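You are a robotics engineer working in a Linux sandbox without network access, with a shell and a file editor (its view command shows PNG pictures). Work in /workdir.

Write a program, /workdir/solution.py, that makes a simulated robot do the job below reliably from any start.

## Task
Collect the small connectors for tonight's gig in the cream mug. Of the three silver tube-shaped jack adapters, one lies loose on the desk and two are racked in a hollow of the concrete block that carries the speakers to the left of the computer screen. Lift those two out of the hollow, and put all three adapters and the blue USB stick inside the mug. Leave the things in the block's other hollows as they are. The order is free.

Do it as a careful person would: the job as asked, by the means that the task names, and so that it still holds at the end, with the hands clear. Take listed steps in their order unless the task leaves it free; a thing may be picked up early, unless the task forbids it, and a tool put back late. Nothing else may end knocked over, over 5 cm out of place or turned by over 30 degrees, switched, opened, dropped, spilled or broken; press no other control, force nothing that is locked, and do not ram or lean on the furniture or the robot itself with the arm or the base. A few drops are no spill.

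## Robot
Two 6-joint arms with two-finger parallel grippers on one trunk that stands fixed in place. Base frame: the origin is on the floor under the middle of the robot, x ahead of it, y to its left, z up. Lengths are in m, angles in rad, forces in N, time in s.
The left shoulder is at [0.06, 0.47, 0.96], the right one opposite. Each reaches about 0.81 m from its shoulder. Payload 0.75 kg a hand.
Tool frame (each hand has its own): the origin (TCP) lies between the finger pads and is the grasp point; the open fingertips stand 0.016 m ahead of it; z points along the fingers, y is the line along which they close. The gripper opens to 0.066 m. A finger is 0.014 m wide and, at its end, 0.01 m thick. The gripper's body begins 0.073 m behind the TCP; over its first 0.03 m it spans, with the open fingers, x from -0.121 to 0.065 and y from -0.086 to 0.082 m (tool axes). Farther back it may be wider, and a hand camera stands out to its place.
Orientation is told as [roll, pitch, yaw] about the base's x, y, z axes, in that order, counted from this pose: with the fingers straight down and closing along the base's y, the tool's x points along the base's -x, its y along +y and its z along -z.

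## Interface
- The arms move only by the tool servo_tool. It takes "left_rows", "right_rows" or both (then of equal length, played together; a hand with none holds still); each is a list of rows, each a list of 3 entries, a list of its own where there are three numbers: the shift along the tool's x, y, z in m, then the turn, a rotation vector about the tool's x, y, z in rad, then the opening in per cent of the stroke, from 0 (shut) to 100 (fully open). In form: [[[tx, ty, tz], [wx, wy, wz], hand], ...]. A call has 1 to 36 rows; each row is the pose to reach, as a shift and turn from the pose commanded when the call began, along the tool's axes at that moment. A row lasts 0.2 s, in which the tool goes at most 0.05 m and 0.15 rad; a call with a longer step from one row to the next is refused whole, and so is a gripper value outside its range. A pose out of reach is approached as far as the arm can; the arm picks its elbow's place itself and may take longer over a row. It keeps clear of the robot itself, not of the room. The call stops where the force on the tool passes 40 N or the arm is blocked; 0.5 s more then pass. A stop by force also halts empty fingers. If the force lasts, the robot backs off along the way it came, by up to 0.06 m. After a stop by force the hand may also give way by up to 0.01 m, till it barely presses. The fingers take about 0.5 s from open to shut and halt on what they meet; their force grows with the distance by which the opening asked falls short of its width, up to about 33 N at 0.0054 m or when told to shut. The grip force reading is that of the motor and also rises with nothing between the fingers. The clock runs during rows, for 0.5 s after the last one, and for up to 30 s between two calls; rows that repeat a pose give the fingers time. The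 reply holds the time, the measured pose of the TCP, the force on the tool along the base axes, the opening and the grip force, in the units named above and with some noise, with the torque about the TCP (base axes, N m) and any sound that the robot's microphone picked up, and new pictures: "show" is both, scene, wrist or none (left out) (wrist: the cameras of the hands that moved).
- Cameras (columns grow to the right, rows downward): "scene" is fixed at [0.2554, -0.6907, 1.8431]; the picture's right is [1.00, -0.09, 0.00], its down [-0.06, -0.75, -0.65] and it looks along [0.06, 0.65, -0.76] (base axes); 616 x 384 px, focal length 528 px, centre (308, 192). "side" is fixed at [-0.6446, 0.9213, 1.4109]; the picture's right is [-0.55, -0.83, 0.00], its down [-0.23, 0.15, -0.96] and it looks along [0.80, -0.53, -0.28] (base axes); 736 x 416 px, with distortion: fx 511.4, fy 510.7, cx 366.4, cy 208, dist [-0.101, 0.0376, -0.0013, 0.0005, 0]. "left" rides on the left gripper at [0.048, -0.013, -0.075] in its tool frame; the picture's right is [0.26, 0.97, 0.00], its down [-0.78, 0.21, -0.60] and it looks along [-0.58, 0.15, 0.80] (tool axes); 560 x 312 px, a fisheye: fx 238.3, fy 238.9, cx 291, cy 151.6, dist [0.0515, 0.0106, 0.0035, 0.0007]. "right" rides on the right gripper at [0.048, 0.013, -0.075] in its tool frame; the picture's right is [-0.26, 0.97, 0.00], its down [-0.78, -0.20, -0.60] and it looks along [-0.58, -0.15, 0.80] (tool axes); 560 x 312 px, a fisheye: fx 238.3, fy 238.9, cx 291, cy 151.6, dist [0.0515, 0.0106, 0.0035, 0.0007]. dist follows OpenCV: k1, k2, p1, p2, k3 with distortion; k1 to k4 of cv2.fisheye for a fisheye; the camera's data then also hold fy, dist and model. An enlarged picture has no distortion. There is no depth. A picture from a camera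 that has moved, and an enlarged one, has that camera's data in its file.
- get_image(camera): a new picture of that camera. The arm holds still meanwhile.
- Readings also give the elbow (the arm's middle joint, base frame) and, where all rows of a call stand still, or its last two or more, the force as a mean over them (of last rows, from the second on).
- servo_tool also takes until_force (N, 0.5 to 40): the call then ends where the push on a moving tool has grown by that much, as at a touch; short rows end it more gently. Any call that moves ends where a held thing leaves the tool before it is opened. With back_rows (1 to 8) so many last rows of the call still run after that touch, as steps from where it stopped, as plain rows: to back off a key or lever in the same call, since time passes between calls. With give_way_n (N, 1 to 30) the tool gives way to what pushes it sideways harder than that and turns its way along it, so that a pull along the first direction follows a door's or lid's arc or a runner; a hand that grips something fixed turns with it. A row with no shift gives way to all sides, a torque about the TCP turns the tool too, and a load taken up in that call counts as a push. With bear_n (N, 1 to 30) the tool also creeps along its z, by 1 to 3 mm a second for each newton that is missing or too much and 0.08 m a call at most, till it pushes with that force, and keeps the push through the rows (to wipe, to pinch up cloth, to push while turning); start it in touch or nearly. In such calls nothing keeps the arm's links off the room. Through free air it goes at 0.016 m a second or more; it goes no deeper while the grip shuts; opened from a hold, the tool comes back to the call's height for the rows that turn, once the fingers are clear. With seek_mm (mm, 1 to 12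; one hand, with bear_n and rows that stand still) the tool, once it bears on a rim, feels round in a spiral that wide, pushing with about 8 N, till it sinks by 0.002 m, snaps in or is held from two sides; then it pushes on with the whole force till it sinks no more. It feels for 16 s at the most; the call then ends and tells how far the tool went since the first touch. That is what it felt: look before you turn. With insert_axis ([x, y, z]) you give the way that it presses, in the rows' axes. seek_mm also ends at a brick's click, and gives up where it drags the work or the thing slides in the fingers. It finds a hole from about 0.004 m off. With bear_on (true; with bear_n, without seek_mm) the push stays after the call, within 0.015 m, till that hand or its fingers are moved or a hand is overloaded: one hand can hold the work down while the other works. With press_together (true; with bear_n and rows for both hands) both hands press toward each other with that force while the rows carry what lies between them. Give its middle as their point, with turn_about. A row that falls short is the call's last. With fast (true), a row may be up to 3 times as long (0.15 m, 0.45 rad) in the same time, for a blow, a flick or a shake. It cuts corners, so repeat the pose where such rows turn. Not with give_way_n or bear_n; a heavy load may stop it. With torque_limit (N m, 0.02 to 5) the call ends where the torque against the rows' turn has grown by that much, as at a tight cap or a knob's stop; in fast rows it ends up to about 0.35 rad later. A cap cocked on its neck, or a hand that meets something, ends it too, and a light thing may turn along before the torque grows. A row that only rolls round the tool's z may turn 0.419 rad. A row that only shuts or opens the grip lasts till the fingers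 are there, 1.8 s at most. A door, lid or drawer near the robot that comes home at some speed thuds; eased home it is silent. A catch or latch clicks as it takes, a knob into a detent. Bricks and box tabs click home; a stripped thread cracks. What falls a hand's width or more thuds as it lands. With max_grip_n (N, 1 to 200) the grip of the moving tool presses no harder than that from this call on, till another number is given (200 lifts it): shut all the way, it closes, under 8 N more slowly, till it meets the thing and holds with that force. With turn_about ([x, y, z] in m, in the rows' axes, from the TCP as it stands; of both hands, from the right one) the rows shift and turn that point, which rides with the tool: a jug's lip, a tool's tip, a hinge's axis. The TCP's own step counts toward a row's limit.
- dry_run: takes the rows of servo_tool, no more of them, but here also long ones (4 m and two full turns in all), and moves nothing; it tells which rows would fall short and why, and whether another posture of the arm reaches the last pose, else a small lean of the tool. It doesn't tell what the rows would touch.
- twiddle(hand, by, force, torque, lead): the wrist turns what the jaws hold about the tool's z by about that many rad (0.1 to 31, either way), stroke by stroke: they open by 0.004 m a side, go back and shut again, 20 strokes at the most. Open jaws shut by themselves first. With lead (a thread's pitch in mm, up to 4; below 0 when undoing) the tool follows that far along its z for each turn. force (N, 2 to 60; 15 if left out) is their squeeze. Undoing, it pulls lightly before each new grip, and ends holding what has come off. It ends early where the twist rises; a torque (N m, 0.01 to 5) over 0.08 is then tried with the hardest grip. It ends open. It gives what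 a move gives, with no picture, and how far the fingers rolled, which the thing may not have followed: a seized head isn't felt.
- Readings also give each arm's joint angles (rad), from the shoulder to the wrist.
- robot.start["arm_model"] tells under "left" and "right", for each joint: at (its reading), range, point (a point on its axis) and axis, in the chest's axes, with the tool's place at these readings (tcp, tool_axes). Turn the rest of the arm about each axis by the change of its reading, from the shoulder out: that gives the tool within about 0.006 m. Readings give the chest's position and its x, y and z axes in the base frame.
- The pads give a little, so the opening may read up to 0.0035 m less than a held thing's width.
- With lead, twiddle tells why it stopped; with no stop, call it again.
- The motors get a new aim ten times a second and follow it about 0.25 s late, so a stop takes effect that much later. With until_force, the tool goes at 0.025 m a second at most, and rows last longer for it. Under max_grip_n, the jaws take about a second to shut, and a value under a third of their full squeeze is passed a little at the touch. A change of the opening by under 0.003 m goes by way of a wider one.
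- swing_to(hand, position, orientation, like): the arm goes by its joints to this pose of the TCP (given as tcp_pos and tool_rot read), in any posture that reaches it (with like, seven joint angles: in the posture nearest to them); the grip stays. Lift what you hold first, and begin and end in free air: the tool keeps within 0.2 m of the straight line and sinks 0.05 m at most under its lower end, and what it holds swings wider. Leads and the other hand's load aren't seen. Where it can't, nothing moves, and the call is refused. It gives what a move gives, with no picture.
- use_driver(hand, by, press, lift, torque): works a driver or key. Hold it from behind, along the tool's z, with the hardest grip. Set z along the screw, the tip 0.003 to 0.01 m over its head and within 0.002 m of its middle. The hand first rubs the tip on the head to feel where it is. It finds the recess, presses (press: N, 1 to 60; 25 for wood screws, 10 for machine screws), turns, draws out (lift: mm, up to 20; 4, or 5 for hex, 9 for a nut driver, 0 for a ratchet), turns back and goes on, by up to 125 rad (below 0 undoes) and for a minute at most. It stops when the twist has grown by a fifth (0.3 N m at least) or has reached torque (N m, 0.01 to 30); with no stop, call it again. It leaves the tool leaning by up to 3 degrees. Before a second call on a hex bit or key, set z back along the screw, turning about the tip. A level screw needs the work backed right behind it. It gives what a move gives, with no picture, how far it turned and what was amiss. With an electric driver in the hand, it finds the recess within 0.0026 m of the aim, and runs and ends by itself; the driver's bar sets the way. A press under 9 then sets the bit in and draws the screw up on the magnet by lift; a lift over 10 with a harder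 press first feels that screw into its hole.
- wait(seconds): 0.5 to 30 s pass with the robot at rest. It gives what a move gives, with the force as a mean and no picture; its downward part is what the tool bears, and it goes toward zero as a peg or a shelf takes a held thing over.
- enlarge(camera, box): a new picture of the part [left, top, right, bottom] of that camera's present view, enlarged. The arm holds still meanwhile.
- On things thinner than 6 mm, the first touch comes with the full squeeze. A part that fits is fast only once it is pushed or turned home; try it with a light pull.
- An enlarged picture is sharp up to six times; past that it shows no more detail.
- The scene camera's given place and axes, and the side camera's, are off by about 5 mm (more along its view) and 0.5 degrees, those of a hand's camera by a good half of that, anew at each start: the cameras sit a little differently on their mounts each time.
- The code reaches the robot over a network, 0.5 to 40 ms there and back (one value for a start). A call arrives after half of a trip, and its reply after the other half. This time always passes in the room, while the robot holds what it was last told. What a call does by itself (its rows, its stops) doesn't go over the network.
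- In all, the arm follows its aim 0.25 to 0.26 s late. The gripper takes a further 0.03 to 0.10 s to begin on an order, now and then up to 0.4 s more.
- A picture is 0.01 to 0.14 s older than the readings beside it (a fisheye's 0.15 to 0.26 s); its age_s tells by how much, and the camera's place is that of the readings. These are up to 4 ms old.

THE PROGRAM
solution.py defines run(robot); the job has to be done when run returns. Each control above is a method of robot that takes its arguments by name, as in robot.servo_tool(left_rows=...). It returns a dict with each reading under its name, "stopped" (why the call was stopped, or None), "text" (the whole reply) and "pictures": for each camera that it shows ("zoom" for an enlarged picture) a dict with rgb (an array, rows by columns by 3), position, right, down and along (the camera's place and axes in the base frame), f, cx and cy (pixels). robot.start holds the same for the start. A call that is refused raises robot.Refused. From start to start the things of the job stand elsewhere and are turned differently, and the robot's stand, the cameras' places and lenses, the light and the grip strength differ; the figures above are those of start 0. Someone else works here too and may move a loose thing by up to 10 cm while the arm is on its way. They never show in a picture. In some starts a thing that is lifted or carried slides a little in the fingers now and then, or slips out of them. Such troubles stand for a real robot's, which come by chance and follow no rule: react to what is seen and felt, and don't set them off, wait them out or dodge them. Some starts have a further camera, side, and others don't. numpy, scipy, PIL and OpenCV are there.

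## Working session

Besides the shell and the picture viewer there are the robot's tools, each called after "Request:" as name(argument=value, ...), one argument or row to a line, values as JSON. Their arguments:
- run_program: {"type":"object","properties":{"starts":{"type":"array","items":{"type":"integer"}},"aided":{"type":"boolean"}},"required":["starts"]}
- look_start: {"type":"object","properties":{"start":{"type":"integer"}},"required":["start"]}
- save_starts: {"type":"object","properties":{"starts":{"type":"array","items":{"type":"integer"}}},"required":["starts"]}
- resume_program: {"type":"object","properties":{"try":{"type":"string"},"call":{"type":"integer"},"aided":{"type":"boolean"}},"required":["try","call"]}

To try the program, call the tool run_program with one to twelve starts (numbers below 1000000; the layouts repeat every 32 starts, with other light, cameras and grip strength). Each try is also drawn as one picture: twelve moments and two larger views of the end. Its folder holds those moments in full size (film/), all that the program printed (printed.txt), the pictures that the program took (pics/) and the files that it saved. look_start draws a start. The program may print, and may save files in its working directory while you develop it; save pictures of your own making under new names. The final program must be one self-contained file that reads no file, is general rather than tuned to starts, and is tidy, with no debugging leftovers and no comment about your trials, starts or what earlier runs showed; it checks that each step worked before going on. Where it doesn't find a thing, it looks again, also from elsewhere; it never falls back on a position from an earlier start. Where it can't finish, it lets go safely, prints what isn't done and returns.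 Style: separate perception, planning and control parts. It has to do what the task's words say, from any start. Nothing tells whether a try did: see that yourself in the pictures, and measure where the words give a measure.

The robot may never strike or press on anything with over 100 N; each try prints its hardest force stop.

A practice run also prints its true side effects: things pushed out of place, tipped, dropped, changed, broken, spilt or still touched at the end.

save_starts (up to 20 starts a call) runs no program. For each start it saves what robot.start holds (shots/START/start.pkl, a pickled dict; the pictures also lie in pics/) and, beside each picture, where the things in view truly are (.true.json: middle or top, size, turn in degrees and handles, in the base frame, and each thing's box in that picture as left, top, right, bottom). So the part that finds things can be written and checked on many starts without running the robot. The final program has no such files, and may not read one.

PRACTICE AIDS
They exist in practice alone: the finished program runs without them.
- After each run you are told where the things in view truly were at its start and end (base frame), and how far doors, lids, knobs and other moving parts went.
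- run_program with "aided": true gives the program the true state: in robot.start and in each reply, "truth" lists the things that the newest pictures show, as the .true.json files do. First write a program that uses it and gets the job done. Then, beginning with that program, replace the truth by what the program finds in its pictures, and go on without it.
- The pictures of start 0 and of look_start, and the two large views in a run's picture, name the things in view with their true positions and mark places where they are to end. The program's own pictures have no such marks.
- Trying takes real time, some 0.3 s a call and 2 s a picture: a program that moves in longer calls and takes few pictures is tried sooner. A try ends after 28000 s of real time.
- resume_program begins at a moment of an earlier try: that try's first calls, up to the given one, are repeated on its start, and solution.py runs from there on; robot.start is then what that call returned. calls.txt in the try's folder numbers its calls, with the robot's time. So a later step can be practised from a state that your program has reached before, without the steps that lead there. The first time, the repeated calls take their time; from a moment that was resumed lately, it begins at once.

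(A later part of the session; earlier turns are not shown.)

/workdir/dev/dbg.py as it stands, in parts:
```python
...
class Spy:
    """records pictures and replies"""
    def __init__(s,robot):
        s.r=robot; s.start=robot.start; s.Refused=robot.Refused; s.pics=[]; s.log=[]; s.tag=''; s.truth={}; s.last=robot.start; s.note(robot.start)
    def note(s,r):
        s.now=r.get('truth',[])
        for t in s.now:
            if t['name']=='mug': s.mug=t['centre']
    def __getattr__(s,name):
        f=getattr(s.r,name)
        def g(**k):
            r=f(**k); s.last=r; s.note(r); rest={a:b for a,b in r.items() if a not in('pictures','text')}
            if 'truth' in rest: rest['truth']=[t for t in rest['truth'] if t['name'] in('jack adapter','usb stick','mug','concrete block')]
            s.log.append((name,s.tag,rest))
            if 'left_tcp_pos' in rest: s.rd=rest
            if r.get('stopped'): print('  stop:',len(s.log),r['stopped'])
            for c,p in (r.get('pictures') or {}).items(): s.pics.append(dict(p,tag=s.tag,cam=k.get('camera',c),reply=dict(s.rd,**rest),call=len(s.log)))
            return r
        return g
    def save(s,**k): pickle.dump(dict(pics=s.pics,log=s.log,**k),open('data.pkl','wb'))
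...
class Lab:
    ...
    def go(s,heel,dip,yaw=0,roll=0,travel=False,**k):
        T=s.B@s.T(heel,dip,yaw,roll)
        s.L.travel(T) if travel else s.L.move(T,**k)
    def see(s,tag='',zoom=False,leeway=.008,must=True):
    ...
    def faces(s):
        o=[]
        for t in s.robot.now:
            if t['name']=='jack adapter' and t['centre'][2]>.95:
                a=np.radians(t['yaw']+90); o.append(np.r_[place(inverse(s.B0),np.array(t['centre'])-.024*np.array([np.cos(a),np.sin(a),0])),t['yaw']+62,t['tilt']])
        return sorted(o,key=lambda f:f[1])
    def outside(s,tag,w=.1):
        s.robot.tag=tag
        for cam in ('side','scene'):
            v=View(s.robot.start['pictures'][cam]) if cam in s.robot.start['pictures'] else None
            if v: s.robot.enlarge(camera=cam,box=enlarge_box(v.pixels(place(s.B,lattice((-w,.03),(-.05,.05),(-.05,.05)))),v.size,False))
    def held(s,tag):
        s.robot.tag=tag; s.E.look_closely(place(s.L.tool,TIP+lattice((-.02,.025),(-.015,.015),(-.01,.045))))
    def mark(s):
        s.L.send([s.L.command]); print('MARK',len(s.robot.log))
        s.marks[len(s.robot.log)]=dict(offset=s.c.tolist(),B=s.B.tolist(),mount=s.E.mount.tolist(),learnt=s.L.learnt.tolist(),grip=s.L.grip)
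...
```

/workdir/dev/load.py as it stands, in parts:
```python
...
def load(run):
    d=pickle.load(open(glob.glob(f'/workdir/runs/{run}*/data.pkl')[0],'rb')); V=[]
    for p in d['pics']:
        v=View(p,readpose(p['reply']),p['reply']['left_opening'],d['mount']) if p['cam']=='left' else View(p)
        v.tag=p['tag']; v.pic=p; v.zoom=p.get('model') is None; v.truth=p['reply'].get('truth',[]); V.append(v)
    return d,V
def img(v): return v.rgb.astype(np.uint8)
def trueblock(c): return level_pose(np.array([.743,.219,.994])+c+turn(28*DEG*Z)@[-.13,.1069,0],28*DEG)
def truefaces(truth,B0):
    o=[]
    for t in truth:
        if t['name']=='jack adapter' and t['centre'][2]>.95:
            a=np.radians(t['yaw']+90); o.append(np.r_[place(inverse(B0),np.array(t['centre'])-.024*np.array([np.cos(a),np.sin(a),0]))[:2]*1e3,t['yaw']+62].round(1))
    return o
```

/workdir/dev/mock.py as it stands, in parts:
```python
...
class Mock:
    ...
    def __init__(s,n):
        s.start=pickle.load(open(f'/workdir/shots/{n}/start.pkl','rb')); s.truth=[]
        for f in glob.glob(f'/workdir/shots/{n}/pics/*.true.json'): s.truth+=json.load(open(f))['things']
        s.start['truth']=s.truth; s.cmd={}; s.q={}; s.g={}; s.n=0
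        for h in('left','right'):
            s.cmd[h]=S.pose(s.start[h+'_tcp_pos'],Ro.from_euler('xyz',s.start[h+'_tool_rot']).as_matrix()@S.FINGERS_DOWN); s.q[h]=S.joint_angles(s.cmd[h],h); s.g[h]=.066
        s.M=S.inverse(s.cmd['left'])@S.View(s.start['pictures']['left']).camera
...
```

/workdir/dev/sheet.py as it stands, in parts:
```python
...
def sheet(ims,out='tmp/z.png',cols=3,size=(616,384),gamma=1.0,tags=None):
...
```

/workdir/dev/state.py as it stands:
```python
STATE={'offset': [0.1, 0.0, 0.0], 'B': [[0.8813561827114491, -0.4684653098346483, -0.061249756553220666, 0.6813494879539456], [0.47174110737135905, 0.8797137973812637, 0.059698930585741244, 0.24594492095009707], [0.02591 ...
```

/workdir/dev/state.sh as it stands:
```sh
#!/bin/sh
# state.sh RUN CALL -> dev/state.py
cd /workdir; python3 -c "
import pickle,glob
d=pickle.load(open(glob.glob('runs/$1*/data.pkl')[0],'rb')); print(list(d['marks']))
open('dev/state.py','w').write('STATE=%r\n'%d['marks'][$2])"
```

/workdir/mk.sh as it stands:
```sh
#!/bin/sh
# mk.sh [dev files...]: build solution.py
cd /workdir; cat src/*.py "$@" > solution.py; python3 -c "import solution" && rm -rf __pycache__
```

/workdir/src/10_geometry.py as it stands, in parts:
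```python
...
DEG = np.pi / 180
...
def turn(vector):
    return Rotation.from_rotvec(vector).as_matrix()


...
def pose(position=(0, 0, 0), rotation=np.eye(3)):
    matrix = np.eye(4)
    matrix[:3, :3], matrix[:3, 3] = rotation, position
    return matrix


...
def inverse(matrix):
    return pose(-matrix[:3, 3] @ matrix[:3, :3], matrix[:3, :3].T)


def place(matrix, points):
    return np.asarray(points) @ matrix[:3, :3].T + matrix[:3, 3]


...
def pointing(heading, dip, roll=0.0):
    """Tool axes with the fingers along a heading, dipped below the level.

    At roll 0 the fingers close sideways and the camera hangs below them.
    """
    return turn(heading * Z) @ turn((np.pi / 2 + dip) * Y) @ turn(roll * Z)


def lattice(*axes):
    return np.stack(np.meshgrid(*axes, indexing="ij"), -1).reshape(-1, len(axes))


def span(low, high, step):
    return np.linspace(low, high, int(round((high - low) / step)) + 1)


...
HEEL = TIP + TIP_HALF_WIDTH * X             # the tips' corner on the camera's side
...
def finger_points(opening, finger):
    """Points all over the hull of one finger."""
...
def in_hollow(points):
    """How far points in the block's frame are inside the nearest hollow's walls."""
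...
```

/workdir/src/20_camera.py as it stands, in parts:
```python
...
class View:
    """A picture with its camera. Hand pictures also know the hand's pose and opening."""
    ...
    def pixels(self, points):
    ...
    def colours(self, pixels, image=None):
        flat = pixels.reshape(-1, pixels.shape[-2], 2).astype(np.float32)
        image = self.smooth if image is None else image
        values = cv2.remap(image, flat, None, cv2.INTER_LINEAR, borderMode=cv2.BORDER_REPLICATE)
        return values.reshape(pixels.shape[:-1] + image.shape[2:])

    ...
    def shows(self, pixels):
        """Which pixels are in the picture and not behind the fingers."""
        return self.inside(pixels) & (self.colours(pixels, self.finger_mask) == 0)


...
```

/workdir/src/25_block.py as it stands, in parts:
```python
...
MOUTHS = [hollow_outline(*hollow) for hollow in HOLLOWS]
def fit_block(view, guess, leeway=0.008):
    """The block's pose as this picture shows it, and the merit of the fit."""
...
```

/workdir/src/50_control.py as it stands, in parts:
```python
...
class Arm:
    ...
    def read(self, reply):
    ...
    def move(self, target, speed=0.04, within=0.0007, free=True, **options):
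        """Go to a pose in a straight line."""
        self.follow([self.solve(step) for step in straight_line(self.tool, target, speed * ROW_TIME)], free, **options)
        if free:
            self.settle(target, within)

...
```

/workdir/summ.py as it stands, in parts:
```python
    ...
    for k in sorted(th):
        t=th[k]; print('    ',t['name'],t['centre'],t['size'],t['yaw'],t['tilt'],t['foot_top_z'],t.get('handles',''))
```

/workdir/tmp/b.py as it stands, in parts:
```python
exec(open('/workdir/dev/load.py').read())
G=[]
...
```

```bash
cd /workdir; dev/state.sh 015 71
cat > dev/e9.py <<'E'
def main(x,L):
    x.see('start')
    def tool():
        t=min((t for t in x.robot.now if t['name']=='jack adapter' and t['centre'][2]>.95),key=lambda t:np.linalg.norm(np.array(t['centre'])-L.tool[:3,3])); return t
    def tipgo(tip,dip=0,n=1,**k):
        heel=np.array(tip)-turn(dip*DEG*Y)@[.0394,-.001,-.007]
        for i in range(n): x.go(heel,dip,**k); x.see(must=False)
    y=.018
    tipgo([.02,y,.018],n=2); x.see('in')
    tipgo([.061,y,.018],n=2); x.see('over',must=False)
    tipgo([.061,y,.012],free=False,speed=.01); x.see('pressed',must=False); x.outside('pressed')
    tipgo([.051,y,.012],free=False,speed=.01); x.see('pulled',must=False)
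    tipgo([.051,y,.019]); x.see('up',must=False)
    tipgo([.074,y,.018],n=2); x.see('behind',must=False)
    tipgo([.074,y,.010],free=False,speed=.01); x.see('hooked',must=False); x.outside('hooked')
    tipgo([.054,y,.010],free=False,speed=.01); x.see('pulled',must=False)
    tipgo([.054,y,.02]); x.see('up',must=False)
    x.go([-.03,0,.025],0); x.see('out'); x.held('held'); x.mark()
E
./mk.sh dev/dbg.py dev/state.py dev/e9.py
```

```text
[71]
```

Request:
resume_program(
  try="015_start33",
  call=71,
  aided=true,
)

```text
start 33: the program ran to its end; ended at 187 s after 69 calls; force stops 0; side effects: adapter is still touched; picture: runs/016_start33/film.png
truly, at the start (base frame, m): jack adapter middle [0.692, 0.283, 1.0], turned -58.0 degrees; mug middle [0.464, 0.033, 0.847], turned -85.0 degrees; jack adapter middle [0.714, 0.25, 1.0], turned -60.0 degrees; jack adapter middle [0.524, 0.13, 0.806], turned -90.0 degrees; usb stick middle [0.596, 0.07, 0.804], turned -90.0 degrees; piano c 2 key middle [0.442, -0.048, 0.73], turned to -0.0 degrees (shut 0.0, open 3.0); piano d 2 key middle [0.443, -0.072, 0.731], turned to -0.0 degrees (shut 0.0, open 3.0); piano e 2 key middle [0.442, -0.097, 0.73], turned to -0.0 degrees (shut 0.0, open 3.0); piano f 2 key middle [0.441, -0.119, 0.73], turned to -0.0 degrees (shut 0.0, open 3.0); piano g 2 key middle [0.442, -0.143, 0.73], turned to -0.0 degrees (shut 0.0, open 3.0); piano a 2 key middle [0.442, -0.167, 0.73], turned to -0.0 degrees (shut 0.0, open 3.0); piano b 2 key middle [0.441, -0.191, 0.73], turned to -0.0 degrees (shut 0.0, open 3.0); ctrl key middle [0.49, -0.289, 0.807], slid to -0.0 (shut 0.0, open 0.002); piano c 3 key middle [0.442, -0.213, 0.73], turned to -0.0 degrees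 (shut 0.0, open 3.0); interface link button middle [0.625, -0.129, 0.836], slid to -0.0 (shut 0.0, open 0.002); fn key middle [0.489, -0.313, 0.807], slid to -0.0 (shut 0.0, open 0.002)
truly, at the end (base frame, m): jack adapter middle [0.732, 0.302, 1.0], turned -62.0 degrees; mug middle [0.464, 0.033, 0.847], turned -85.0 degrees; jack adapter middle [0.666, 0.245, 1.026], turned -61.0 degrees; jack adapter middle [0.524, 0.13, 0.806], turned -90.0 degrees; usb stick middle [0.596, 0.07, 0.804], turned -90.0 degrees; pocket tuner middle [0.761, 0.176, 1.013], turned -59.0 degrees; recorder record button middle [0.622, 0.242, 0.875], slid to -0.0 (shut 0.0, open 0.002); recorder play button middle [0.618, 0.26, 0.875], slid to -0.0 (shut 0.0, open 0.002); recorder check button middle [0.614, 0.278, 0.875], slid to -0.0 (shut 0.0, open 0.002); recorder new button middle [0.61, 0.296, 0.875], slid to -0.0 (shut 0.0, open 0.002); recorder power button middle [0.606, 0.314, 0.875], slid to -0.0 (shut 0.0, open 0.002); portable recorder middle [0.638, 0.283, 0.848], turned -78.0 degrees; concrete block middle [0.843, 0.219, 1.018], turned -62.0 degrees; wooden wedge middle [0.801, 0.069, 1.006], turned -130.0 degrees; active speaker middle [0.888, 0.22, 1.184], turned -68.0 degrees; headphone splitter middle [1.0, 0.195, 0.864], turned -90.0 degrees
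truly, parts that move: piano c 2 key turns from 0 (shut) to 3 (open) degrees: -0 at the start, -0 to -0 on the way, -0 at the end; piano d 2 key turns from 0 (shut) to 3 (open) degrees: -0 at the start, -0 to -0 on the way, -0 at the end; piano e 2 key turns from 0 (shut) to 3 (open) degrees: -0 at the start, -0 to -0 on the way, -0 at the end; piano f 2 key turns from 0 (shut) to 3 (open) degrees: -0 at the start, -0 to -0 on the way, -0 at the end; piano g 2 key turns from 0 (shut) to 3 (open) degrees: -0 at the start, -0 to -0 on the way, -0 at the end; piano a 2 key turns from 0 (shut) to 3 (open) degrees: -0 at the start, -0 to -0 on the way, -0 at the end; piano b 2 key turns from 0 (shut) to 3 (open) degrees: -0 at the start, -0 to -0 on the way, -0 at the end; ctrl key slides from 0 (shut) to 2 (open) mm: -0 at the start, -0 to -0 on the way, -0 at the end
2 start heel [ 13.3 -17.    5.8] dip 14.8 m 0.84 op 11.6 F [ 2. -1.  5.] [71 18 6 y0 t90] [30 -18 6 y1 t91]
13 in heel [-19.9  19.5  25.5] dip 0.1 m 0.93 op 11.6 F [-5.  3. -2.] [71 18 6 y0 t90] [-4 20 32 y1 t75]
23 over heel [21.9 19.1 25.4] dip 0.3 m 0.92 op 11.6 F [-3.  2. -2.] [71 18 6 y0 t90] [37 18 31 y1 t75]
26 pressed heel [22.5 19.9 18. ] dip -0.2 m 0.95 op 11.6 F [-8.  5.  3.] [71 18 6 y0 t90] [38 20 24 y1 t75]
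29 pulled heel [11.1 19.5 19.7] dip 0.0 m 0.97 op 11.6 F [ 18. -12.  -6.] [71 18 6 y0 t90] [27 19 26 y1 t75]
33 up heel [11.6 19.5 26.1] dip 0.1 m 0.86 op 11.6 F [ 4. -3. -1.] [71 18 6 y0 t90] [27 19 32 y1 t75]
48 behind heel [34.2 18.6 21.9] dip 0.1 m 0.87 op 11.6 F [13. -8. -2.] [71 18 6 y0 t90] [49 19 28 y1 t75]
51 hooked heel [34.9 17.8 15.1] dip 0.2 m 0.92 op 11.6 F [-12.   9.   4.] [71 18 6 y0 t90] [50 17 21 y1 t75]
54 pulled heel [14.7 19.9 15.5] dip 0.1 m 0.96 op 11.6 F [15. -9. -5.] [71 18 6 y0 t90] [31 20 22 y1 t75]
62 up heel [13.9 19.4 26.3] dip 0.0 m 0.94 op 11.6 F [11. -7. -1.] [71 18 6 y0 t90] [29 19 33 y1 t75]
67 out heel [-30.3  -0.6  25.5] dip 0.2 m 0.9 op 11.6 F [ 6. -6. -1.] [71 18 6 y0 t90] [-14 -1 32 y1 t75]
MARK 69
```

```bash
cd /workdir
cat > src/40_planning.py <<'E'


# =============================================================================
# Planning
# =============================================================================

def block_clearance(points):
    """The distance of points in the block's frame from the block, near its hollows."""
    inside, before = in_hollow(points), -points[..., 0]
    both = np.hypot(np.maximum(inside, 0), np.maximum(before, 0))
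    return np.where(both > 0, both, np.maximum(inside, before))
E
cat >> dev/dbg.py <<'E'
def aim(tip,point,opening,dips,yaws=span(-14,8,1)):
    P=np.vstack([finger_points(opening,f) for f in(1,-1)])-point
    G=lattice(dips,yaws); R=np.array([pointing(y*DEG,d*DEG) for d,y in G])
    c=block_clearance(np.einsum('nij,pj->npi',R,P)+tip).min(1); k=np.argmax(np.minimum(c,.003)-1e-5*abs(G[:,1])+2e-5*G[:,0])
    return pose(tip,R[k])@pose(-point),G[k],c[k]
E
cat > dev/e9.py <<'E'
def main(x,L):
    x.see('start')
    point=HEEL+pointing(0,0).T@[.0394,-.001,-.007]
    def tipgo(tag,tip,n=1,**k):
        T,g,c=aim(np.array(tip),point,.0118,span(-15,5,1))
        for i in range(n): L.move(x.B@T,**k); x.see(tag*(i==n-1),must=False)
        print('   tip',(place(x.H,point)*1e3).round(1),g,round(c*1e3,1))
    y=.018
    tipgo('in',[.02,y,.018],n=2)
    tipgo('over',[.061,y,.018],n=2)
    tipgo('pressed',[.061,y,.013],free=False,speed=.01); x.outside('pressed')
    tipgo('pulled',[.053,y,.013],free=False,speed=.01)
    tipgo('up',[.053,y,.019])
    tipgo('behind',[.074,y,.018],n=2)
    tipgo('hooked',[.074,y,.010],free=False,speed=.01); x.outside('hooked')
    tipgo('pulled',[.054,y,.010],free=False,speed=.01)
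    tipgo('up',[.054,y,.02])
    x.go([-.03,0,.025],0); x.see('out'); x.held('held'); x.mark()
E
./mk.sh dev/dbg.py dev/state.py dev/e9.py; tail -2 runs/015_start33/calls.txt
```

```text
155 204.9 s enlarge
156 205.6 s servo_tool
```

Request:
resume_program(
  try="015_start33",
  call=156,
  aided=true,
)

```text
start 33: the program ran to its end; ended at 292 s after 64 calls; force stops 0; side effects: adapter is still touched; picture: runs/017_start33/film.png
truly, at the start (base frame, m): jack adapter middle [0.692, 0.283, 1.0], turned -58.0 degrees; mug middle [0.464, 0.033, 0.847], turned -85.0 degrees; jack adapter middle [0.714, 0.25, 1.0], turned -60.0 degrees; jack adapter middle [0.524, 0.13, 0.806], turned -90.0 degrees; usb stick middle [0.596, 0.07, 0.804], turned -90.0 degrees; piano c 2 key middle [0.442, -0.048, 0.73], turned to -0.0 degrees (shut 0.0, open 3.0); piano d 2 key middle [0.443, -0.072, 0.731], turned to -0.0 degrees (shut 0.0, open 3.0); piano e 2 key middle [0.442, -0.097, 0.73], turned to -0.0 degrees (shut 0.0, open 3.0); piano f 2 key middle [0.441, -0.119, 0.73], turned to -0.0 degrees (shut 0.0, open 3.0); piano g 2 key middle [0.442, -0.143, 0.73], turned to -0.0 degrees (shut 0.0, open 3.0); piano a 2 key middle [0.442, -0.167, 0.73], turned to -0.0 degrees (shut 0.0, open 3.0); piano b 2 key middle [0.441, -0.191, 0.73], turned to -0.0 degrees (shut 0.0, open 3.0); ctrl key middle [0.49, -0.289, 0.807], slid to -0.0 (shut 0.0, open 0.002); piano c 3 key middle [0.442, -0.213, 0.73], turned to -0.0 degrees (shut 0.0, open 3.0); interface link button middle [0.625, -0.129, 0.836], slid to -0.0 (shut 0.0, open 0.002); fn key middle [0.489, -0.313, 0.807], slid to -0.0 (shut 0.0, open 0.002)
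truly, at the end (base frame, m): jack adapter middle [0.72, 0.295, 1.0], turned -60.0 degrees; mug middle [0.464, 0.033, 0.847], turned -85.0 degrees; jack adapter middle [0.668, 0.248, 1.018], turned -61.0 degrees; jack adapter middle [0.524, 0.13, 0.806], turned -90.0 degrees; usb stick middle [0.596, 0.07, 0.804], turned -90.0 degrees; pocket tuner middle [0.761, 0.176, 1.013], turned -59.0 degrees; recorder record button middle [0.622, 0.242, 0.875], slid to -0.0 (shut 0.0, open 0.002); recorder play button middle [0.618, 0.26, 0.875], slid to -0.0 (shut 0.0, open 0.002); recorder check button middle [0.614, 0.278, 0.875], slid to -0.0 (shut 0.0, open 0.002); recorder new button middle [0.61, 0.296, 0.875], slid to -0.0 (shut 0.0, open 0.002); recorder power button middle [0.606, 0.314, 0.875], slid to -0.0 (shut 0.0, open 0.002); portable recorder middle [0.638, 0.283, 0.848], turned -78.0 degrees; concrete block middle [0.843, 0.219, 1.018], turned -62.0 degrees; wooden wedge middle [0.801, 0.069, 1.006], turned -130.0 degrees; active speaker middle [0.888, 0.22, 1.184], turned -68.0 degrees; headphone splitter middle [1.0, 0.195, 0.864], turned -90.0 degrees
truly, parts that move: piano c 2 key turns from 0 (shut) to 3 (open) degrees: -0 at the start, -0 to -0 on the way, -0 at the end; piano d 2 key turns from 0 (shut) to 3 (open) degrees: -0 at the start, -0 to -0 on the way, -0 at the end; piano e 2 key turns from 0 (shut) to 3 (open) degrees: -0 at the start, -0 to -0 on the way, -0 at the end; piano f 2 key turns from 0 (shut) to 3 (open) degrees: -0 at the start, -0 to -0 on the way, -0 at the end; piano g 2 key turns from 0 (shut) to 3 (open) degrees: -0 at the start, -0 to -0 on the way, -0 at the end; piano a 2 key turns from 0 (shut) to 3 (open) degrees: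 -0 at the start, -0 to -0 on the way, -0 at the end; piano b 2 key turns from 0 (shut) to 3 (open) degrees: -0 at the start, -0 to -0 on the way, -0 at the end; ctrl key slides from 0 (shut) to 2 (open) mm: -0 at the start, -0 to -0 on the way, -0 at the end
2 start heel [-31.9   1.9  25.3] dip 0.2 m 0.9 op 12.1 F [ 1. -1.  4.] [71 18 6 y0 t90] [-13 1 23 y0 t109]
13 in heel [-18.6  19.4  28.8] dip 5.2 m 0.92 op 12.1 F [-2.  1. -1.] [71 18 6 y0 t90] [0 20 28 y2 t114]
   tip [20.  18.4 18.3] [5. 0.] 21.1
24 over heel [21.6 16.1 25.9] dip 2.3 m 0.89 op 12.1 F [-9.  6. -2.] [71 18 6 y0 t90] [41 17 27 y6 t111]
   tip [60.6 17.9 17.3] [2. 4.] 3.2
26 pressed heel [22.2 15.5 25.3] dip 4.6 m 0.83 op 12.1 F [ 0. -1. -7.] [71 18 6 y0 t90] [41 17 25 y6 t113]
   tip [60.9 16.9 15.2] [5. 4.] 3.5
28 pulled heel [15.  19.3 24.9] dip 4.6 m 0.92 op 12.1 F [ 17. -15.  -3.] [71 18 6 y0 t90] [34 19 24 y2 t113]
   tip [53.8 18.5 14.8] [5. 0.] 4.8
35 up heel [14.2 18.9 26.6] dip 3.2 m 0.9 op 12.1 F [-6.  4. -2.] [71 18 6 y0 t90] [33 19 26 y2 t112]
   tip [53.1 17.9 17.4] [3. 0.] 3.0
49 behind heel [34.6 15.9 23.1] dip -1.7 m 0.88 op 12.1 F [-9.  5. -3.] [71 18 6 y0 t90] [53 18 24 y8 t107]
   tip [74.  19.3 17.3] [-2.  6.] 3.0
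51 hooked heel [37.4 17.3 19. ] dip 1.7 m 0.87 op 12.1 F [ 22. -16.  -6.] [71 19 6 y0 t92] [55 19 19 y6 t110]
   tip [76.5 19.6 10.9] [2. 5.] 3.1
53 pulled heel [15.1 20.4 22.4] dip 4.4 m 0.91 op 12.1 F [ 18. -13.  -4.] [57 18 6 y2 t90] [34 20 21 y1 t113]
   tip [53.9 19.2 12.4] [5. 0.] 5.8
55 up heel [14.8 18.5 28. ] dip 2.1 m 0.93 op 12.1 F [ 8. -7. -1.] [57 18 6 y2 t90] [34 19 28 y2 t111]
   tip [53.9 18.2 19.6] [2. 1.] 3.3
62 out heel [-29.8  -0.   23.5] dip 0.1 m 0.92 op 12.1 F [ 0. -2. -2.] [57 18 6 y2 t90] [-11 1 24 y1 t109]
MARK 64
```

```bash
cd /workdir; dev/state.sh 017 64
cat > dev/e9.py <<'E'
def main(x,L):
    x.see()
    point=HEEL+pointing(0,0).T@[.0412,0,-.0073]
    def face(): return min(x.faces(),key=lambda f:f[2])
    def tipgo(tag,tip,n=1,keep=False,**k):
        if not keep: T,g,c=aim(np.array(tip),point,.0118,span(-15,0,1)); x.Rk=T[:3,:3]
        T=pose(tip,x.Rk)@pose(-point)
        for i in range(n): L.move(x.B@T,**k); x.see(tag*(i==n-1),must=False)
        if tag: print('   tip',(place(x.H,point)*1e3).round(1))
    P=dict(free=False,speed=.01,keep=True)
    f=face(); a=f[:3]*[1,1,0]
    tipgo('',[.02,a[1],.019])
    tipgo('A over',a+[.015,0,.018],n=2)
    tipgo('pressed',a+[.015,0,.010],**P)
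    tipgo('pulled',a+[.005,0,.010],**P)
    tipgo('up',a+[.005,0,.019],keep=True)
    f=face(); a=f[:3]*[1,1,0]
    tipgo('B over',a+[.015,.005,.018],n=2)
    tipgo('pressed',a+[.015,.005,.010],**P)
    tipgo('pulled',a+[.005,.001,.010],**P)
    tipgo('up',a+[.005,.001,.019],keep=True)
    f=face(); a=f[:3]*[1,1,0]
    tipgo('C over',a+[.013,-.012,.018])
    tipgo('beside',a+[.013,-.012,.007],n=2)
    tipgo('pushed',a+[.008,-.004,.007],**P)
    tipgo('up',a+[.008,-.004,.019],keep=True)
    x.go([-.03,0,.025],0); x.see('out'); x.mark()
E
./mk.sh dev/dbg.py dev/state.py dev/e9.py; tail -1 runs/017_start33/calls.txt
```

```text
[64]
220 292.5 s servo_tool
```

Request:
resume_program(
  try="017_start33",
  call=220,
  aided=true,
)

```text
start 33: the program ran to its end; ended at 398 s after 82 calls; force stops 0; side effects: adapter is still touched; picture: runs/018_start33/film.png
truly, at the start (base frame, m): jack adapter middle [0.692, 0.283, 1.0], turned -58.0 degrees; mug middle [0.464, 0.033, 0.847], turned -85.0 degrees; jack adapter middle [0.714, 0.25, 1.0], turned -60.0 degrees; jack adapter middle [0.524, 0.13, 0.806], turned -90.0 degrees; usb stick middle [0.596, 0.07, 0.804], turned -90.0 degrees; piano c 2 key middle [0.442, -0.048, 0.73], turned to -0.0 degrees (shut 0.0, open 3.0); piano d 2 key middle [0.443, -0.072, 0.731], turned to -0.0 degrees (shut 0.0, open 3.0); piano e 2 key middle [0.442, -0.097, 0.73], turned to -0.0 degrees (shut 0.0, open 3.0); piano f 2 key middle [0.441, -0.119, 0.73], turned to -0.0 degrees (shut 0.0, open 3.0); piano g 2 key middle [0.442, -0.143, 0.73], turned to -0.0 degrees (shut 0.0, open 3.0); piano a 2 key middle [0.442, -0.167, 0.73], turned to -0.0 degrees (shut 0.0, open 3.0); piano b 2 key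 middle [0.441, -0.191, 0.73], turned to -0.0 degrees (shut 0.0, open 3.0); ctrl key middle [0.49, -0.289, 0.807], slid to -0.0 (shut 0.0, open 0.002); piano c 3 key middle [0.442, -0.213, 0.73], turned to -0.0 degrees (shut 0.0, open 3.0); interface link button middle [0.625, -0.129, 0.836], slid to -0.0 (shut 0.0, open 0.002); fn key middle [0.489, -0.313, 0.807], slid to -0.0 (shut 0.0, open 0.002)
truly, at the end (base frame, m): jack adapter middle [0.717, 0.299, 1.0], turned -66.0 degrees; mug middle [0.464, 0.033, 0.847], turned -85.0 degrees; jack adapter middle [0.669, 0.247, 1.021], turned -61.0 degrees; jack adapter middle [0.524, 0.13, 0.806], turned -90.0 degrees; usb stick middle [0.596, 0.07, 0.804], turned -90.0 degrees; pocket tuner middle [0.761, 0.176, 1.013], turned -59.0 degrees; recorder record button middle [0.622, 0.242, 0.875], slid to -0.0 (shut 0.0, open 0.002); recorder play button middle [0.618, 0.26, 0.875], slid to -0.0 (shut 0.0, open 0.002); recorder check button middle [0.614, 0.278, 0.875], slid to -0.0 (shut 0.0, open 0.002); recorder new button middle [0.61, 0.296, 0.875], slid to -0.0 (shut 0.0, open 0.002); recorder power button middle [0.606, 0.314, 0.875], slid to -0.0 (shut 0.0, open 0.002); portable recorder middle [0.638, 0.283, 0.848], turned -78.0 degrees; concrete block middle [0.843, 0.219, 1.018], turned -62.0 degrees; wooden wedge middle [0.801, 0.069, 1.006], turned -130.0 degrees; active speaker middle [0.888, 0.22, 1.184], turned -68.0 degrees; headphone splitter middle [1.0, 0.195, 0.864], turned -90.0 degrees
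truly, parts that move: piano c 2 key turns from 0 (shut) to 3 (open) degrees: -0 at the start, -0 to -0 on the way, -0 at the end; piano d 2 key turns from 0 (shut) to 3 (open) degrees: -0 at the start, -0 to -0 on the way, -0 at the end; piano e 2 key turns from 0 (shut) to 3 (open) degrees: -0 at the start, -0 to -0 on the way, -0 at the end; piano f 2 key turns from 0 (shut) to 3 (open) degrees: -0 at the start, -0 to -0 on the way, -0 at the end; piano g 2 key turns from 0 (shut) to 3 (open) degrees: -0 at the start, -0 to -0 on the way, -0 at the end; piano a 2 key turns from 0 (shut) to 3 (open) degrees: -0 at the start, -0 to -0 on the way, -0 at the end; piano b 2 key turns from 0 (shut) to 3 (open) degrees: -0 at the start, -0 to -0 on the way, -0 at the end; ctrl key slides from 0 (shut) to 2 (open) mm: -0 at the start, -0 to -0 on the way, -0 at the end
22 A over heel [ 6.3 20.2 25.3] dip 0.0 m 0.94 op 12.1 F [-2.  2. -2.] [56 21 6 y0 t90] [25 20 26 y1 t109]
   tip [47.5 20.2 18. ]
24 pressed heel [ 6.5 20.2 20. ] dip -0.7 m 0.95 op 12.1 F [-6.  5.  4.] [57 22 5 y0 t92] [25 20 21 y1 t106]
   tip [47.8 20.1 13.2]
26 pulled heel [-4.3 20.9 19.1] dip -0.4 m 0.94 op 12.1 F [ 16. -10.  -5.] [56 21 6 y0 t90] [15 21 21 y1 t106]
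   tip [36.9 21.  12. ]
30 up heel [-4.1 21.3 25.7] dip 0.3 m 0.92 op 12.1 F [ 5. -3. -2.] [56 21 6 y0 t90] [16 21 27 y1 t106]
   tip [37.1 21.2 18.2]
44 B over heel [ 5.5 24.6 25.7] dip 0.1 m 0.94 op 12.1 F [ 1. -0. -2.] [56 21 6 y0 t90] [24 24 27 y1 t106]
   tip [46.7 24.4 18.3]
46 pressed heel [ 5.9 24.8 18.9] dip -0.6 m 0.93 op 12.1 F [-6.  6.  4.] [56 21 6 y0 t90] [25 25 21 y1 t105]
   tip [47.2 24.9 11.9]
48 pulled heel [-2.9 22.5 20.2] dip -0.3 m 0.96 op 12.1 F [17. -9. -6.] [56 21 6 y0 t90] [16 23 22 y1 t106]
   tip [38.3 22.5 13.2]
54 up heel [-4.1 22.5 26.4] dip 0.0 m 0.96 op 12.1 F [-3.  2. -2.] [56 21 6 y0 t90] [15 22 28 y1 t106]
   tip [37.  22.6 19.1]
56 C over heel [ 4.8  8.2 27.1] dip -0.1 m 0.91 op 12.1 F [-5.  6. -3.] [56 21 6 y0 t90] [24 8 29 y1 t106]
   tip [46.   8.2 19.8]
68 beside heel [ 3.8  8.2 14.1] dip -0.1 m 0.94 op 12.1 F [ 5. -4. -2.] [56 21 6 y0 t90] [22 8 16 y1 t106]
   tip [45.   8.3  6.9]
70 pushed heel [-0.5 16.9 15.3] dip -0.3 m 0.93 op 12.1 F [ 15. -11.  -6.] [56 23 6 y-4 t90] [19 17 17 y1 t106]
   tip [40.7 16.8  8.2]
77 up heel [-1.2 17.8 27. ] dip -0.0 m 0.91 op 12.1 F [ 3. -3. -2.] [56 23 6 y-4 t90] [18 17 28 y1 t106]
   tip [40.  17.7 19.7]
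81 out heel [-29.7  -0.5  25.7] dip 0.1 m 0.91 op 12.1 F [-3.  4. -1.] [56 23 6 y-4 t90] [-10 -0 27 y0 t106]
MARK 82
```

```bash
cd /workdir
cat > tmp/a.py <<'E'
exec(open('dev/load.py').read())
ims=[]
for r in ('011_start40','011_start52','011_start33','011_start36'):
    d,V=load(r); c=d['offset']
    v=V[8]; g=lattice(span(.68,.28,-.001),span(.4,-.2,-.001),[.806])+c; p=v.pixels(g).reshape(401,601,2)
    ims.append((v.colours(p)*(.4+.6*v.shows(p))[...,None]).astype(np.uint8))
    print(r,V[9].rgb.shape,V[9].focal,[ (t['centre'],t['yaw'],t.get('handles')) for t in V[20].truth if t['name']=='mug'])
d,V=load('011_start52'); ims.append(img(V[11]))
d,V=load('011_start40'); ims.append(img(V[20])[:200,150:450])
sheet(ims,cols=3,size=(600,400))
E
python3 tmp/a.py
```

```text
011_start40 (560, 560, 3) [491.5 491.5] [([0.343, 0.056, 0.847], 88.0, [[0.345, 0.109, 0.855]])]
011_start52 (560, 560, 3) [579.7 579.7] [([0.556, 0.077, 0.847], 113.0, [[0.535, 0.127, 0.855]])]
011_start33 (560, 560, 3) [525.5 525.5] [([0.464, 0.033, 0.847], -85.0, [[0.469, -0.02, 0.855]])]
011_start36 (560, 560, 3) [506.5 506.5] [([0.446, 0.039, 0.847], 91.0, [[0.444, 0.092, 0.855]])]
```

View /workdir/tmp/z.png

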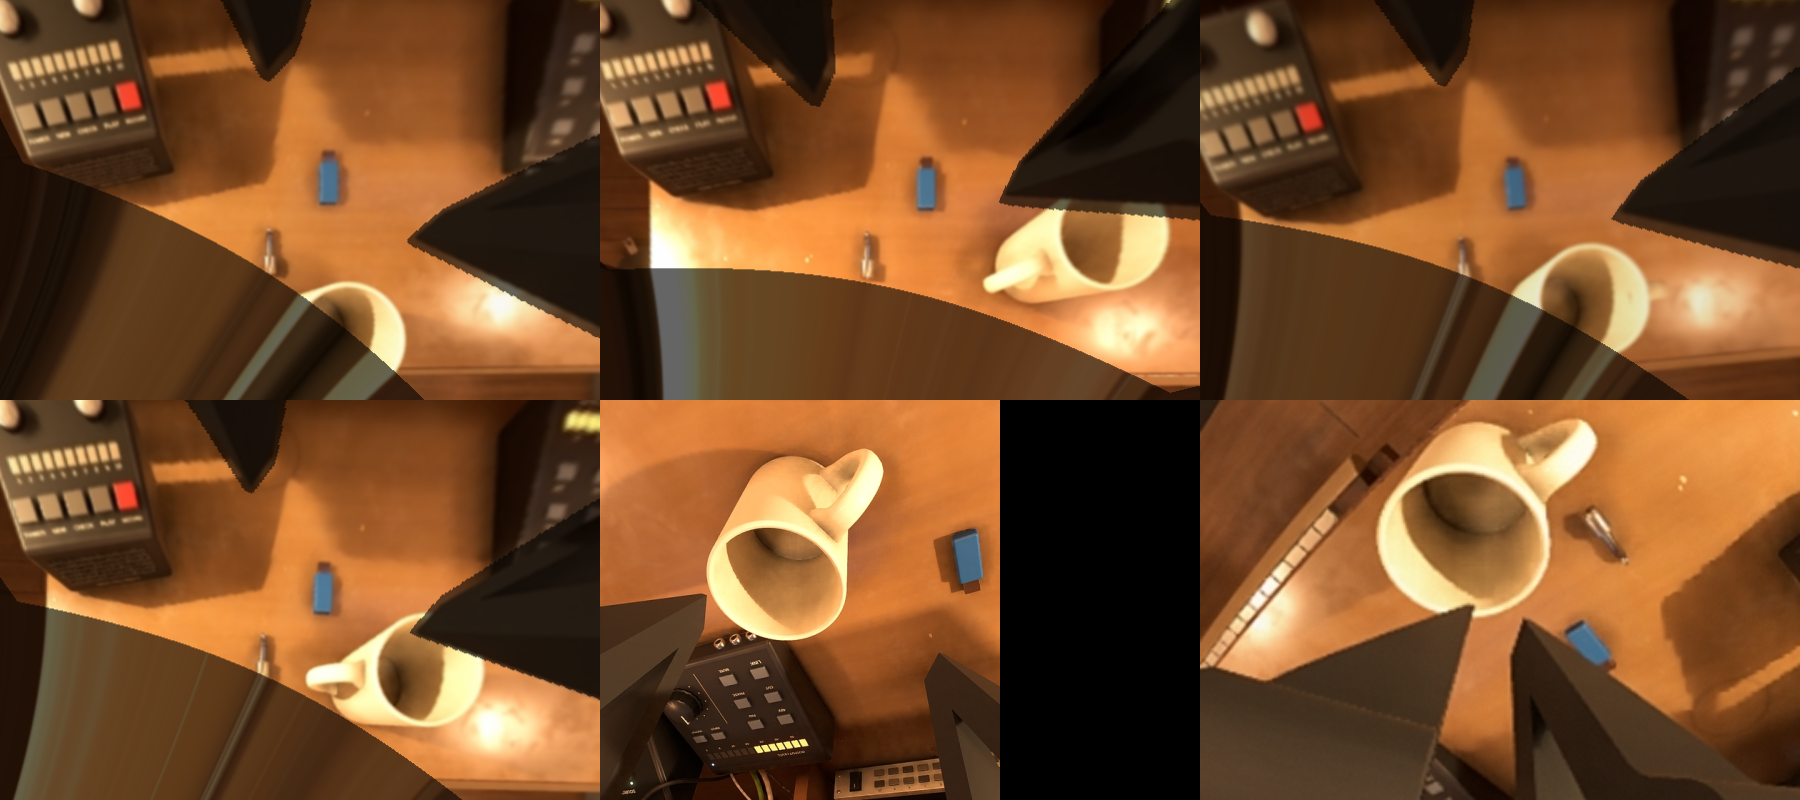

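```bash
cd /workdir; cat > tmp/a.py <<'E'
exec(open('dev/load.py').read())
ims=[]
for r in ('011_start52','011_start33'):
    d,V=load(r); B0=trueblock(d['offset'])
    for i in (3,5,7):
        B,m=fit_block(V[i-1],B0,.02)
        print(r,(place(inverse(B),V[i].camera[:3,3])*1e3).round(),truefaces(V[i].truth,B0),V[i].focal)
        p=V[i].pixels(place(B,MOUTHS[0])); lo=np.maximum(p.min(0).astype(int)-5,0); hi=p.max(0).astype(int)+5
        ims.append(img(V[i])[lo[1]:hi[1],lo[0]:hi[0]][::-1,::-1])
sheet(ims,cols=3,size=(600,400),gamma=.6)
E
python3 tmp/a.py
```

```text
011_start52 [-172.  -13.   37.] [array([ 2.8, 18.8,  4. ]), array([  6.7, -19.8,   2. ])] [683. 683.]
011_start52 [-152.   32.   27.] [array([75.1, -4.8, -7. ]), array([  6.7, -19.8,   2. ])] [628.7 628.7]
011_start52 [-123.  -11.   10.] [array([75.1, -4.8, -7. ]), array([  6.7, -19.8,   2. ])] [507. 507.]
011_start33 [-172.   -7.   36.] [array([ 2.8, 18.8,  4. ]), array([  6.7, -19.8,   2. ])] [674.3 674.3]
011_start33 [-150.   36.   25.] [array([69.3, 17.5,  1. ]), array([  6.7, -19.8,   2. ])] [609.7 609.7]
011_start33 [-119.   -4.    7.] [array([69.3, 17.5,  1. ]), array([  6.7, -19.8,   2. ])] [487.1 487.1]
```

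View /workdir/tmp/z.png

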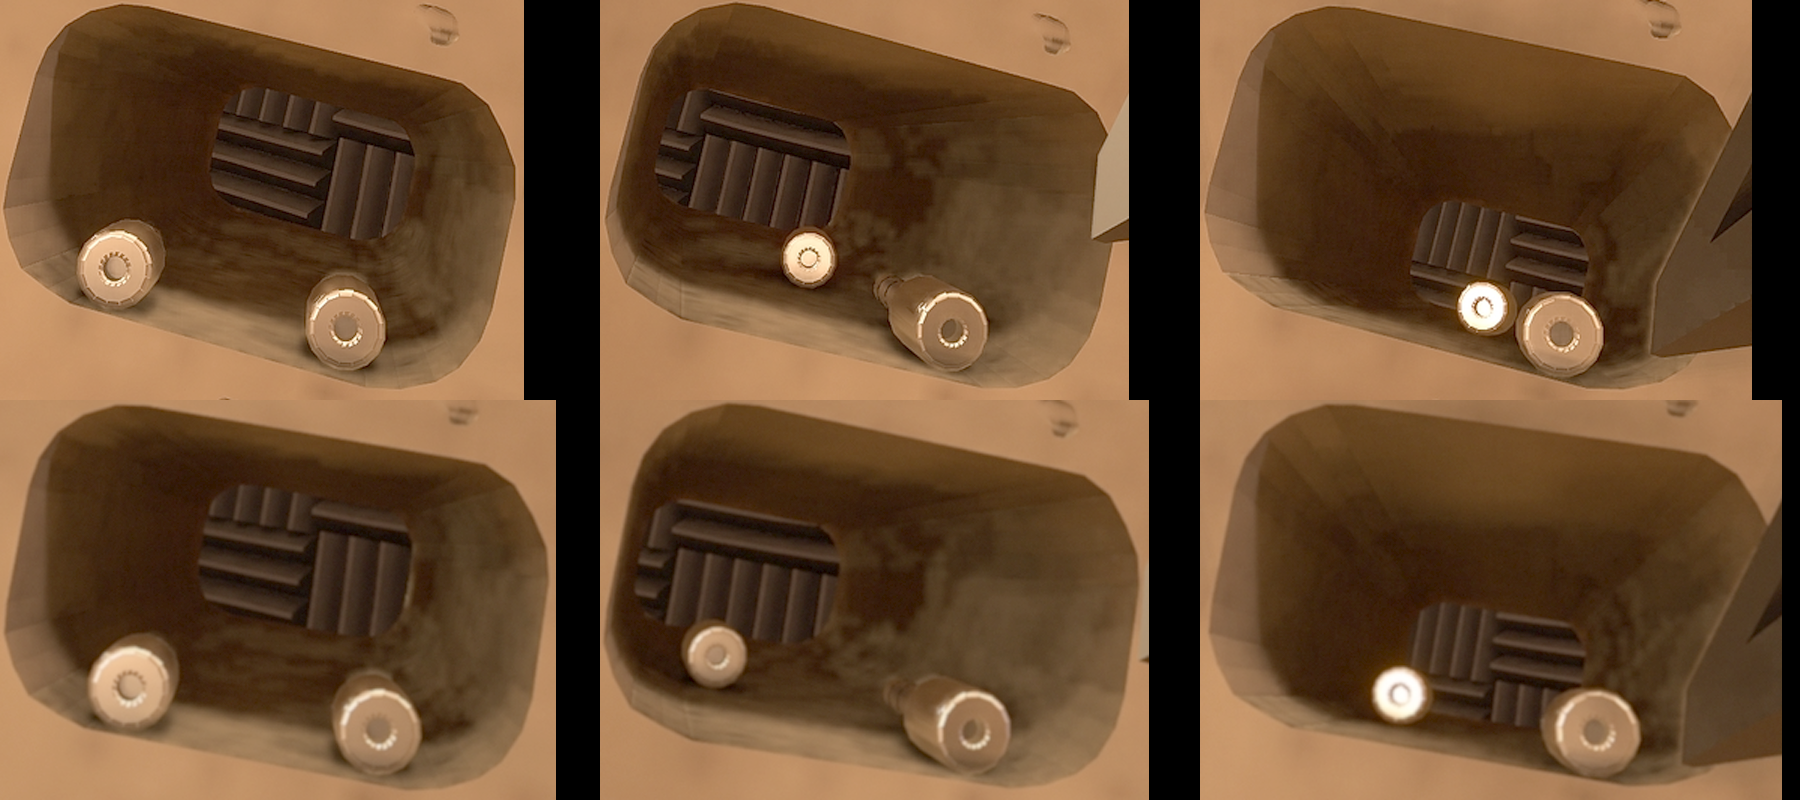

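```bash
cd /workdir; cat > tmp/a.py <<'E'
exec(open('dev/load.py').read())
ims=[]
for r,i in (('011_start40',9),('011_start40',13),('011_start52',8),('011_start52',13),('011_start33',15),('011_start36',9)):
    d,V=load(r); c=d['offset']
    v=V[i]; g=lattice(span(.48,.37,-.0005),span(.18,.07,-.0005),[.806])+c; p=v.pixels(g).reshape(221,221,2)
    col=v.colours(p); u=col.astype(np.uint8); bg=cv2.medianBlur(u,61).astype(np.float32)
    D=np.log(col+10)-np.log(bg+10)
    f=[u,np.clip(128+200*D[...,0],0,255),np.clip(64+400*(D[...,2]-D[...,0]),0,255)]
    ims.append(np.vstack([a if a.ndim==3 else np.dstack([a]*3) for a in f]).astype(np.uint8))
sheet(ims,cols=6,size=(260,780))
E
python3 tmp/a.py
```

```text
(no output)
```

View /workdir/tmp/z.png

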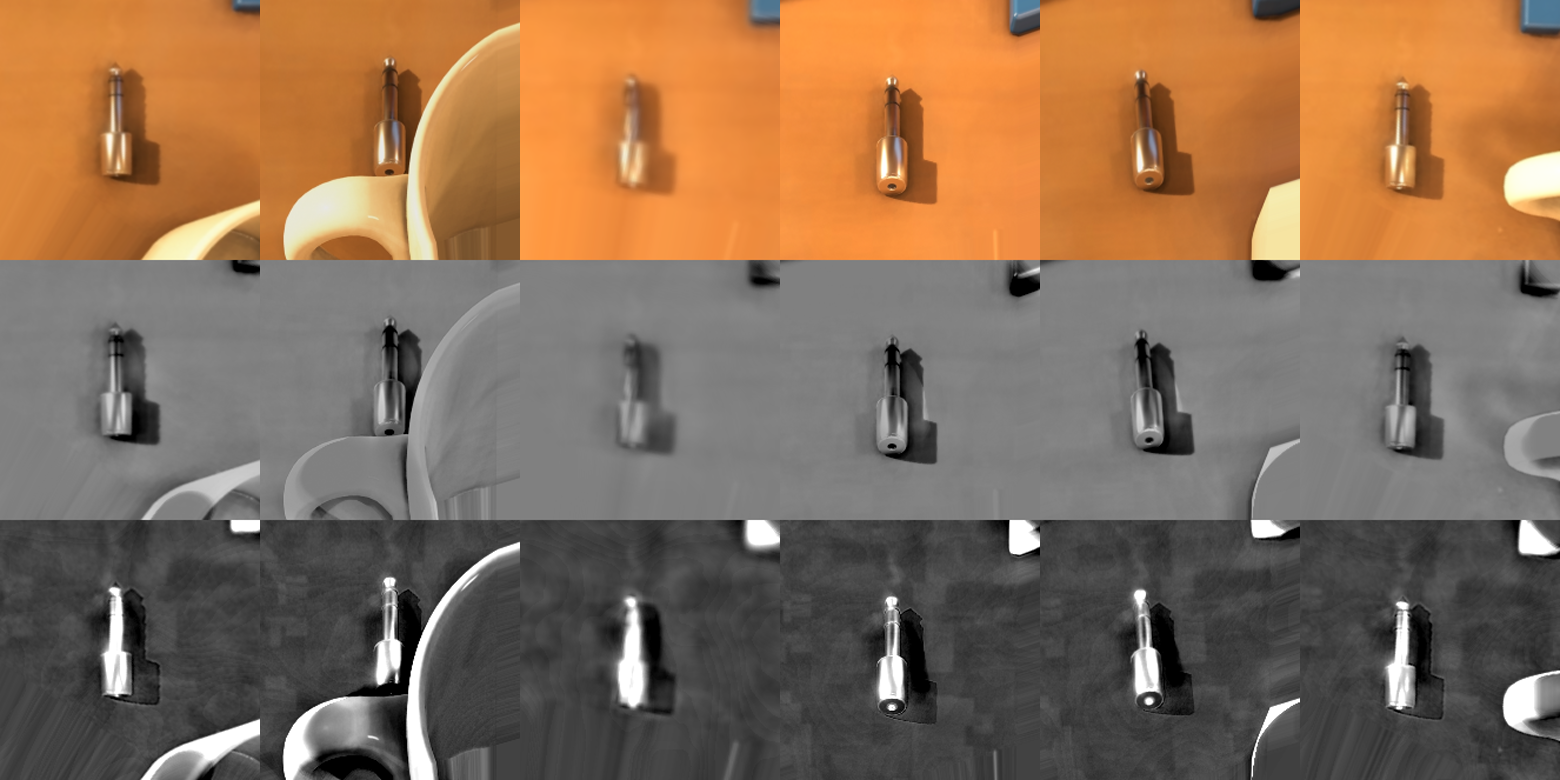

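```bash
cd /workdir; cat > tmp/a.py <<'E'
exec(open('dev/load.py').read())
seen={}
for r in ('011_start40','011_start52','011_start33','011_start36'):
    d,V=load(r)
    for v in V:
        for t in v.truth:
            if 'size' in t and t['name'] not in seen and t['name'] not in('mug','jack adapter'):
                c=np.array(t['centre'])-d['offset']
                if c[0]<.95 and -.5<c[1]<.6: seen[t['name']]=(c.round(3).tolist(),t['size'],t['yaw'],t.get('foot_top_z'))
for k,v in seen.items(): print(k,v)
ims=[]
for n in (0,11):
    st=pickle.load(open(f'shots/{n}/start.pkl','rb')); v=View(st['pictures']['scene'])
    for z in (.972,.8):
        g=lattice(span(.85,.25,-.001),span(.5,-.4,-.001),[z]); p=v.pixels(g).reshape(601,901,2); im=np.ascontiguousarray(v.colours(p).astype(np.uint8))
        im[::50,::3]=(0,255,0); im[::3,::100]=(0,255,0); ims.append(im)
sheet(ims,cols=2,size=(900,600),gamma=.7)
E
python3 tmp/a.py
```

```text
usb stick ([0.496, 0.07, 0.804], [0.018, 0.009, 0.052], -90.0, [0.8, 0.809])
concrete block ([0.743, 0.219, 1.018], [0.397, 0.26, 0.092], -62.0, [0.972, 1.064])
```

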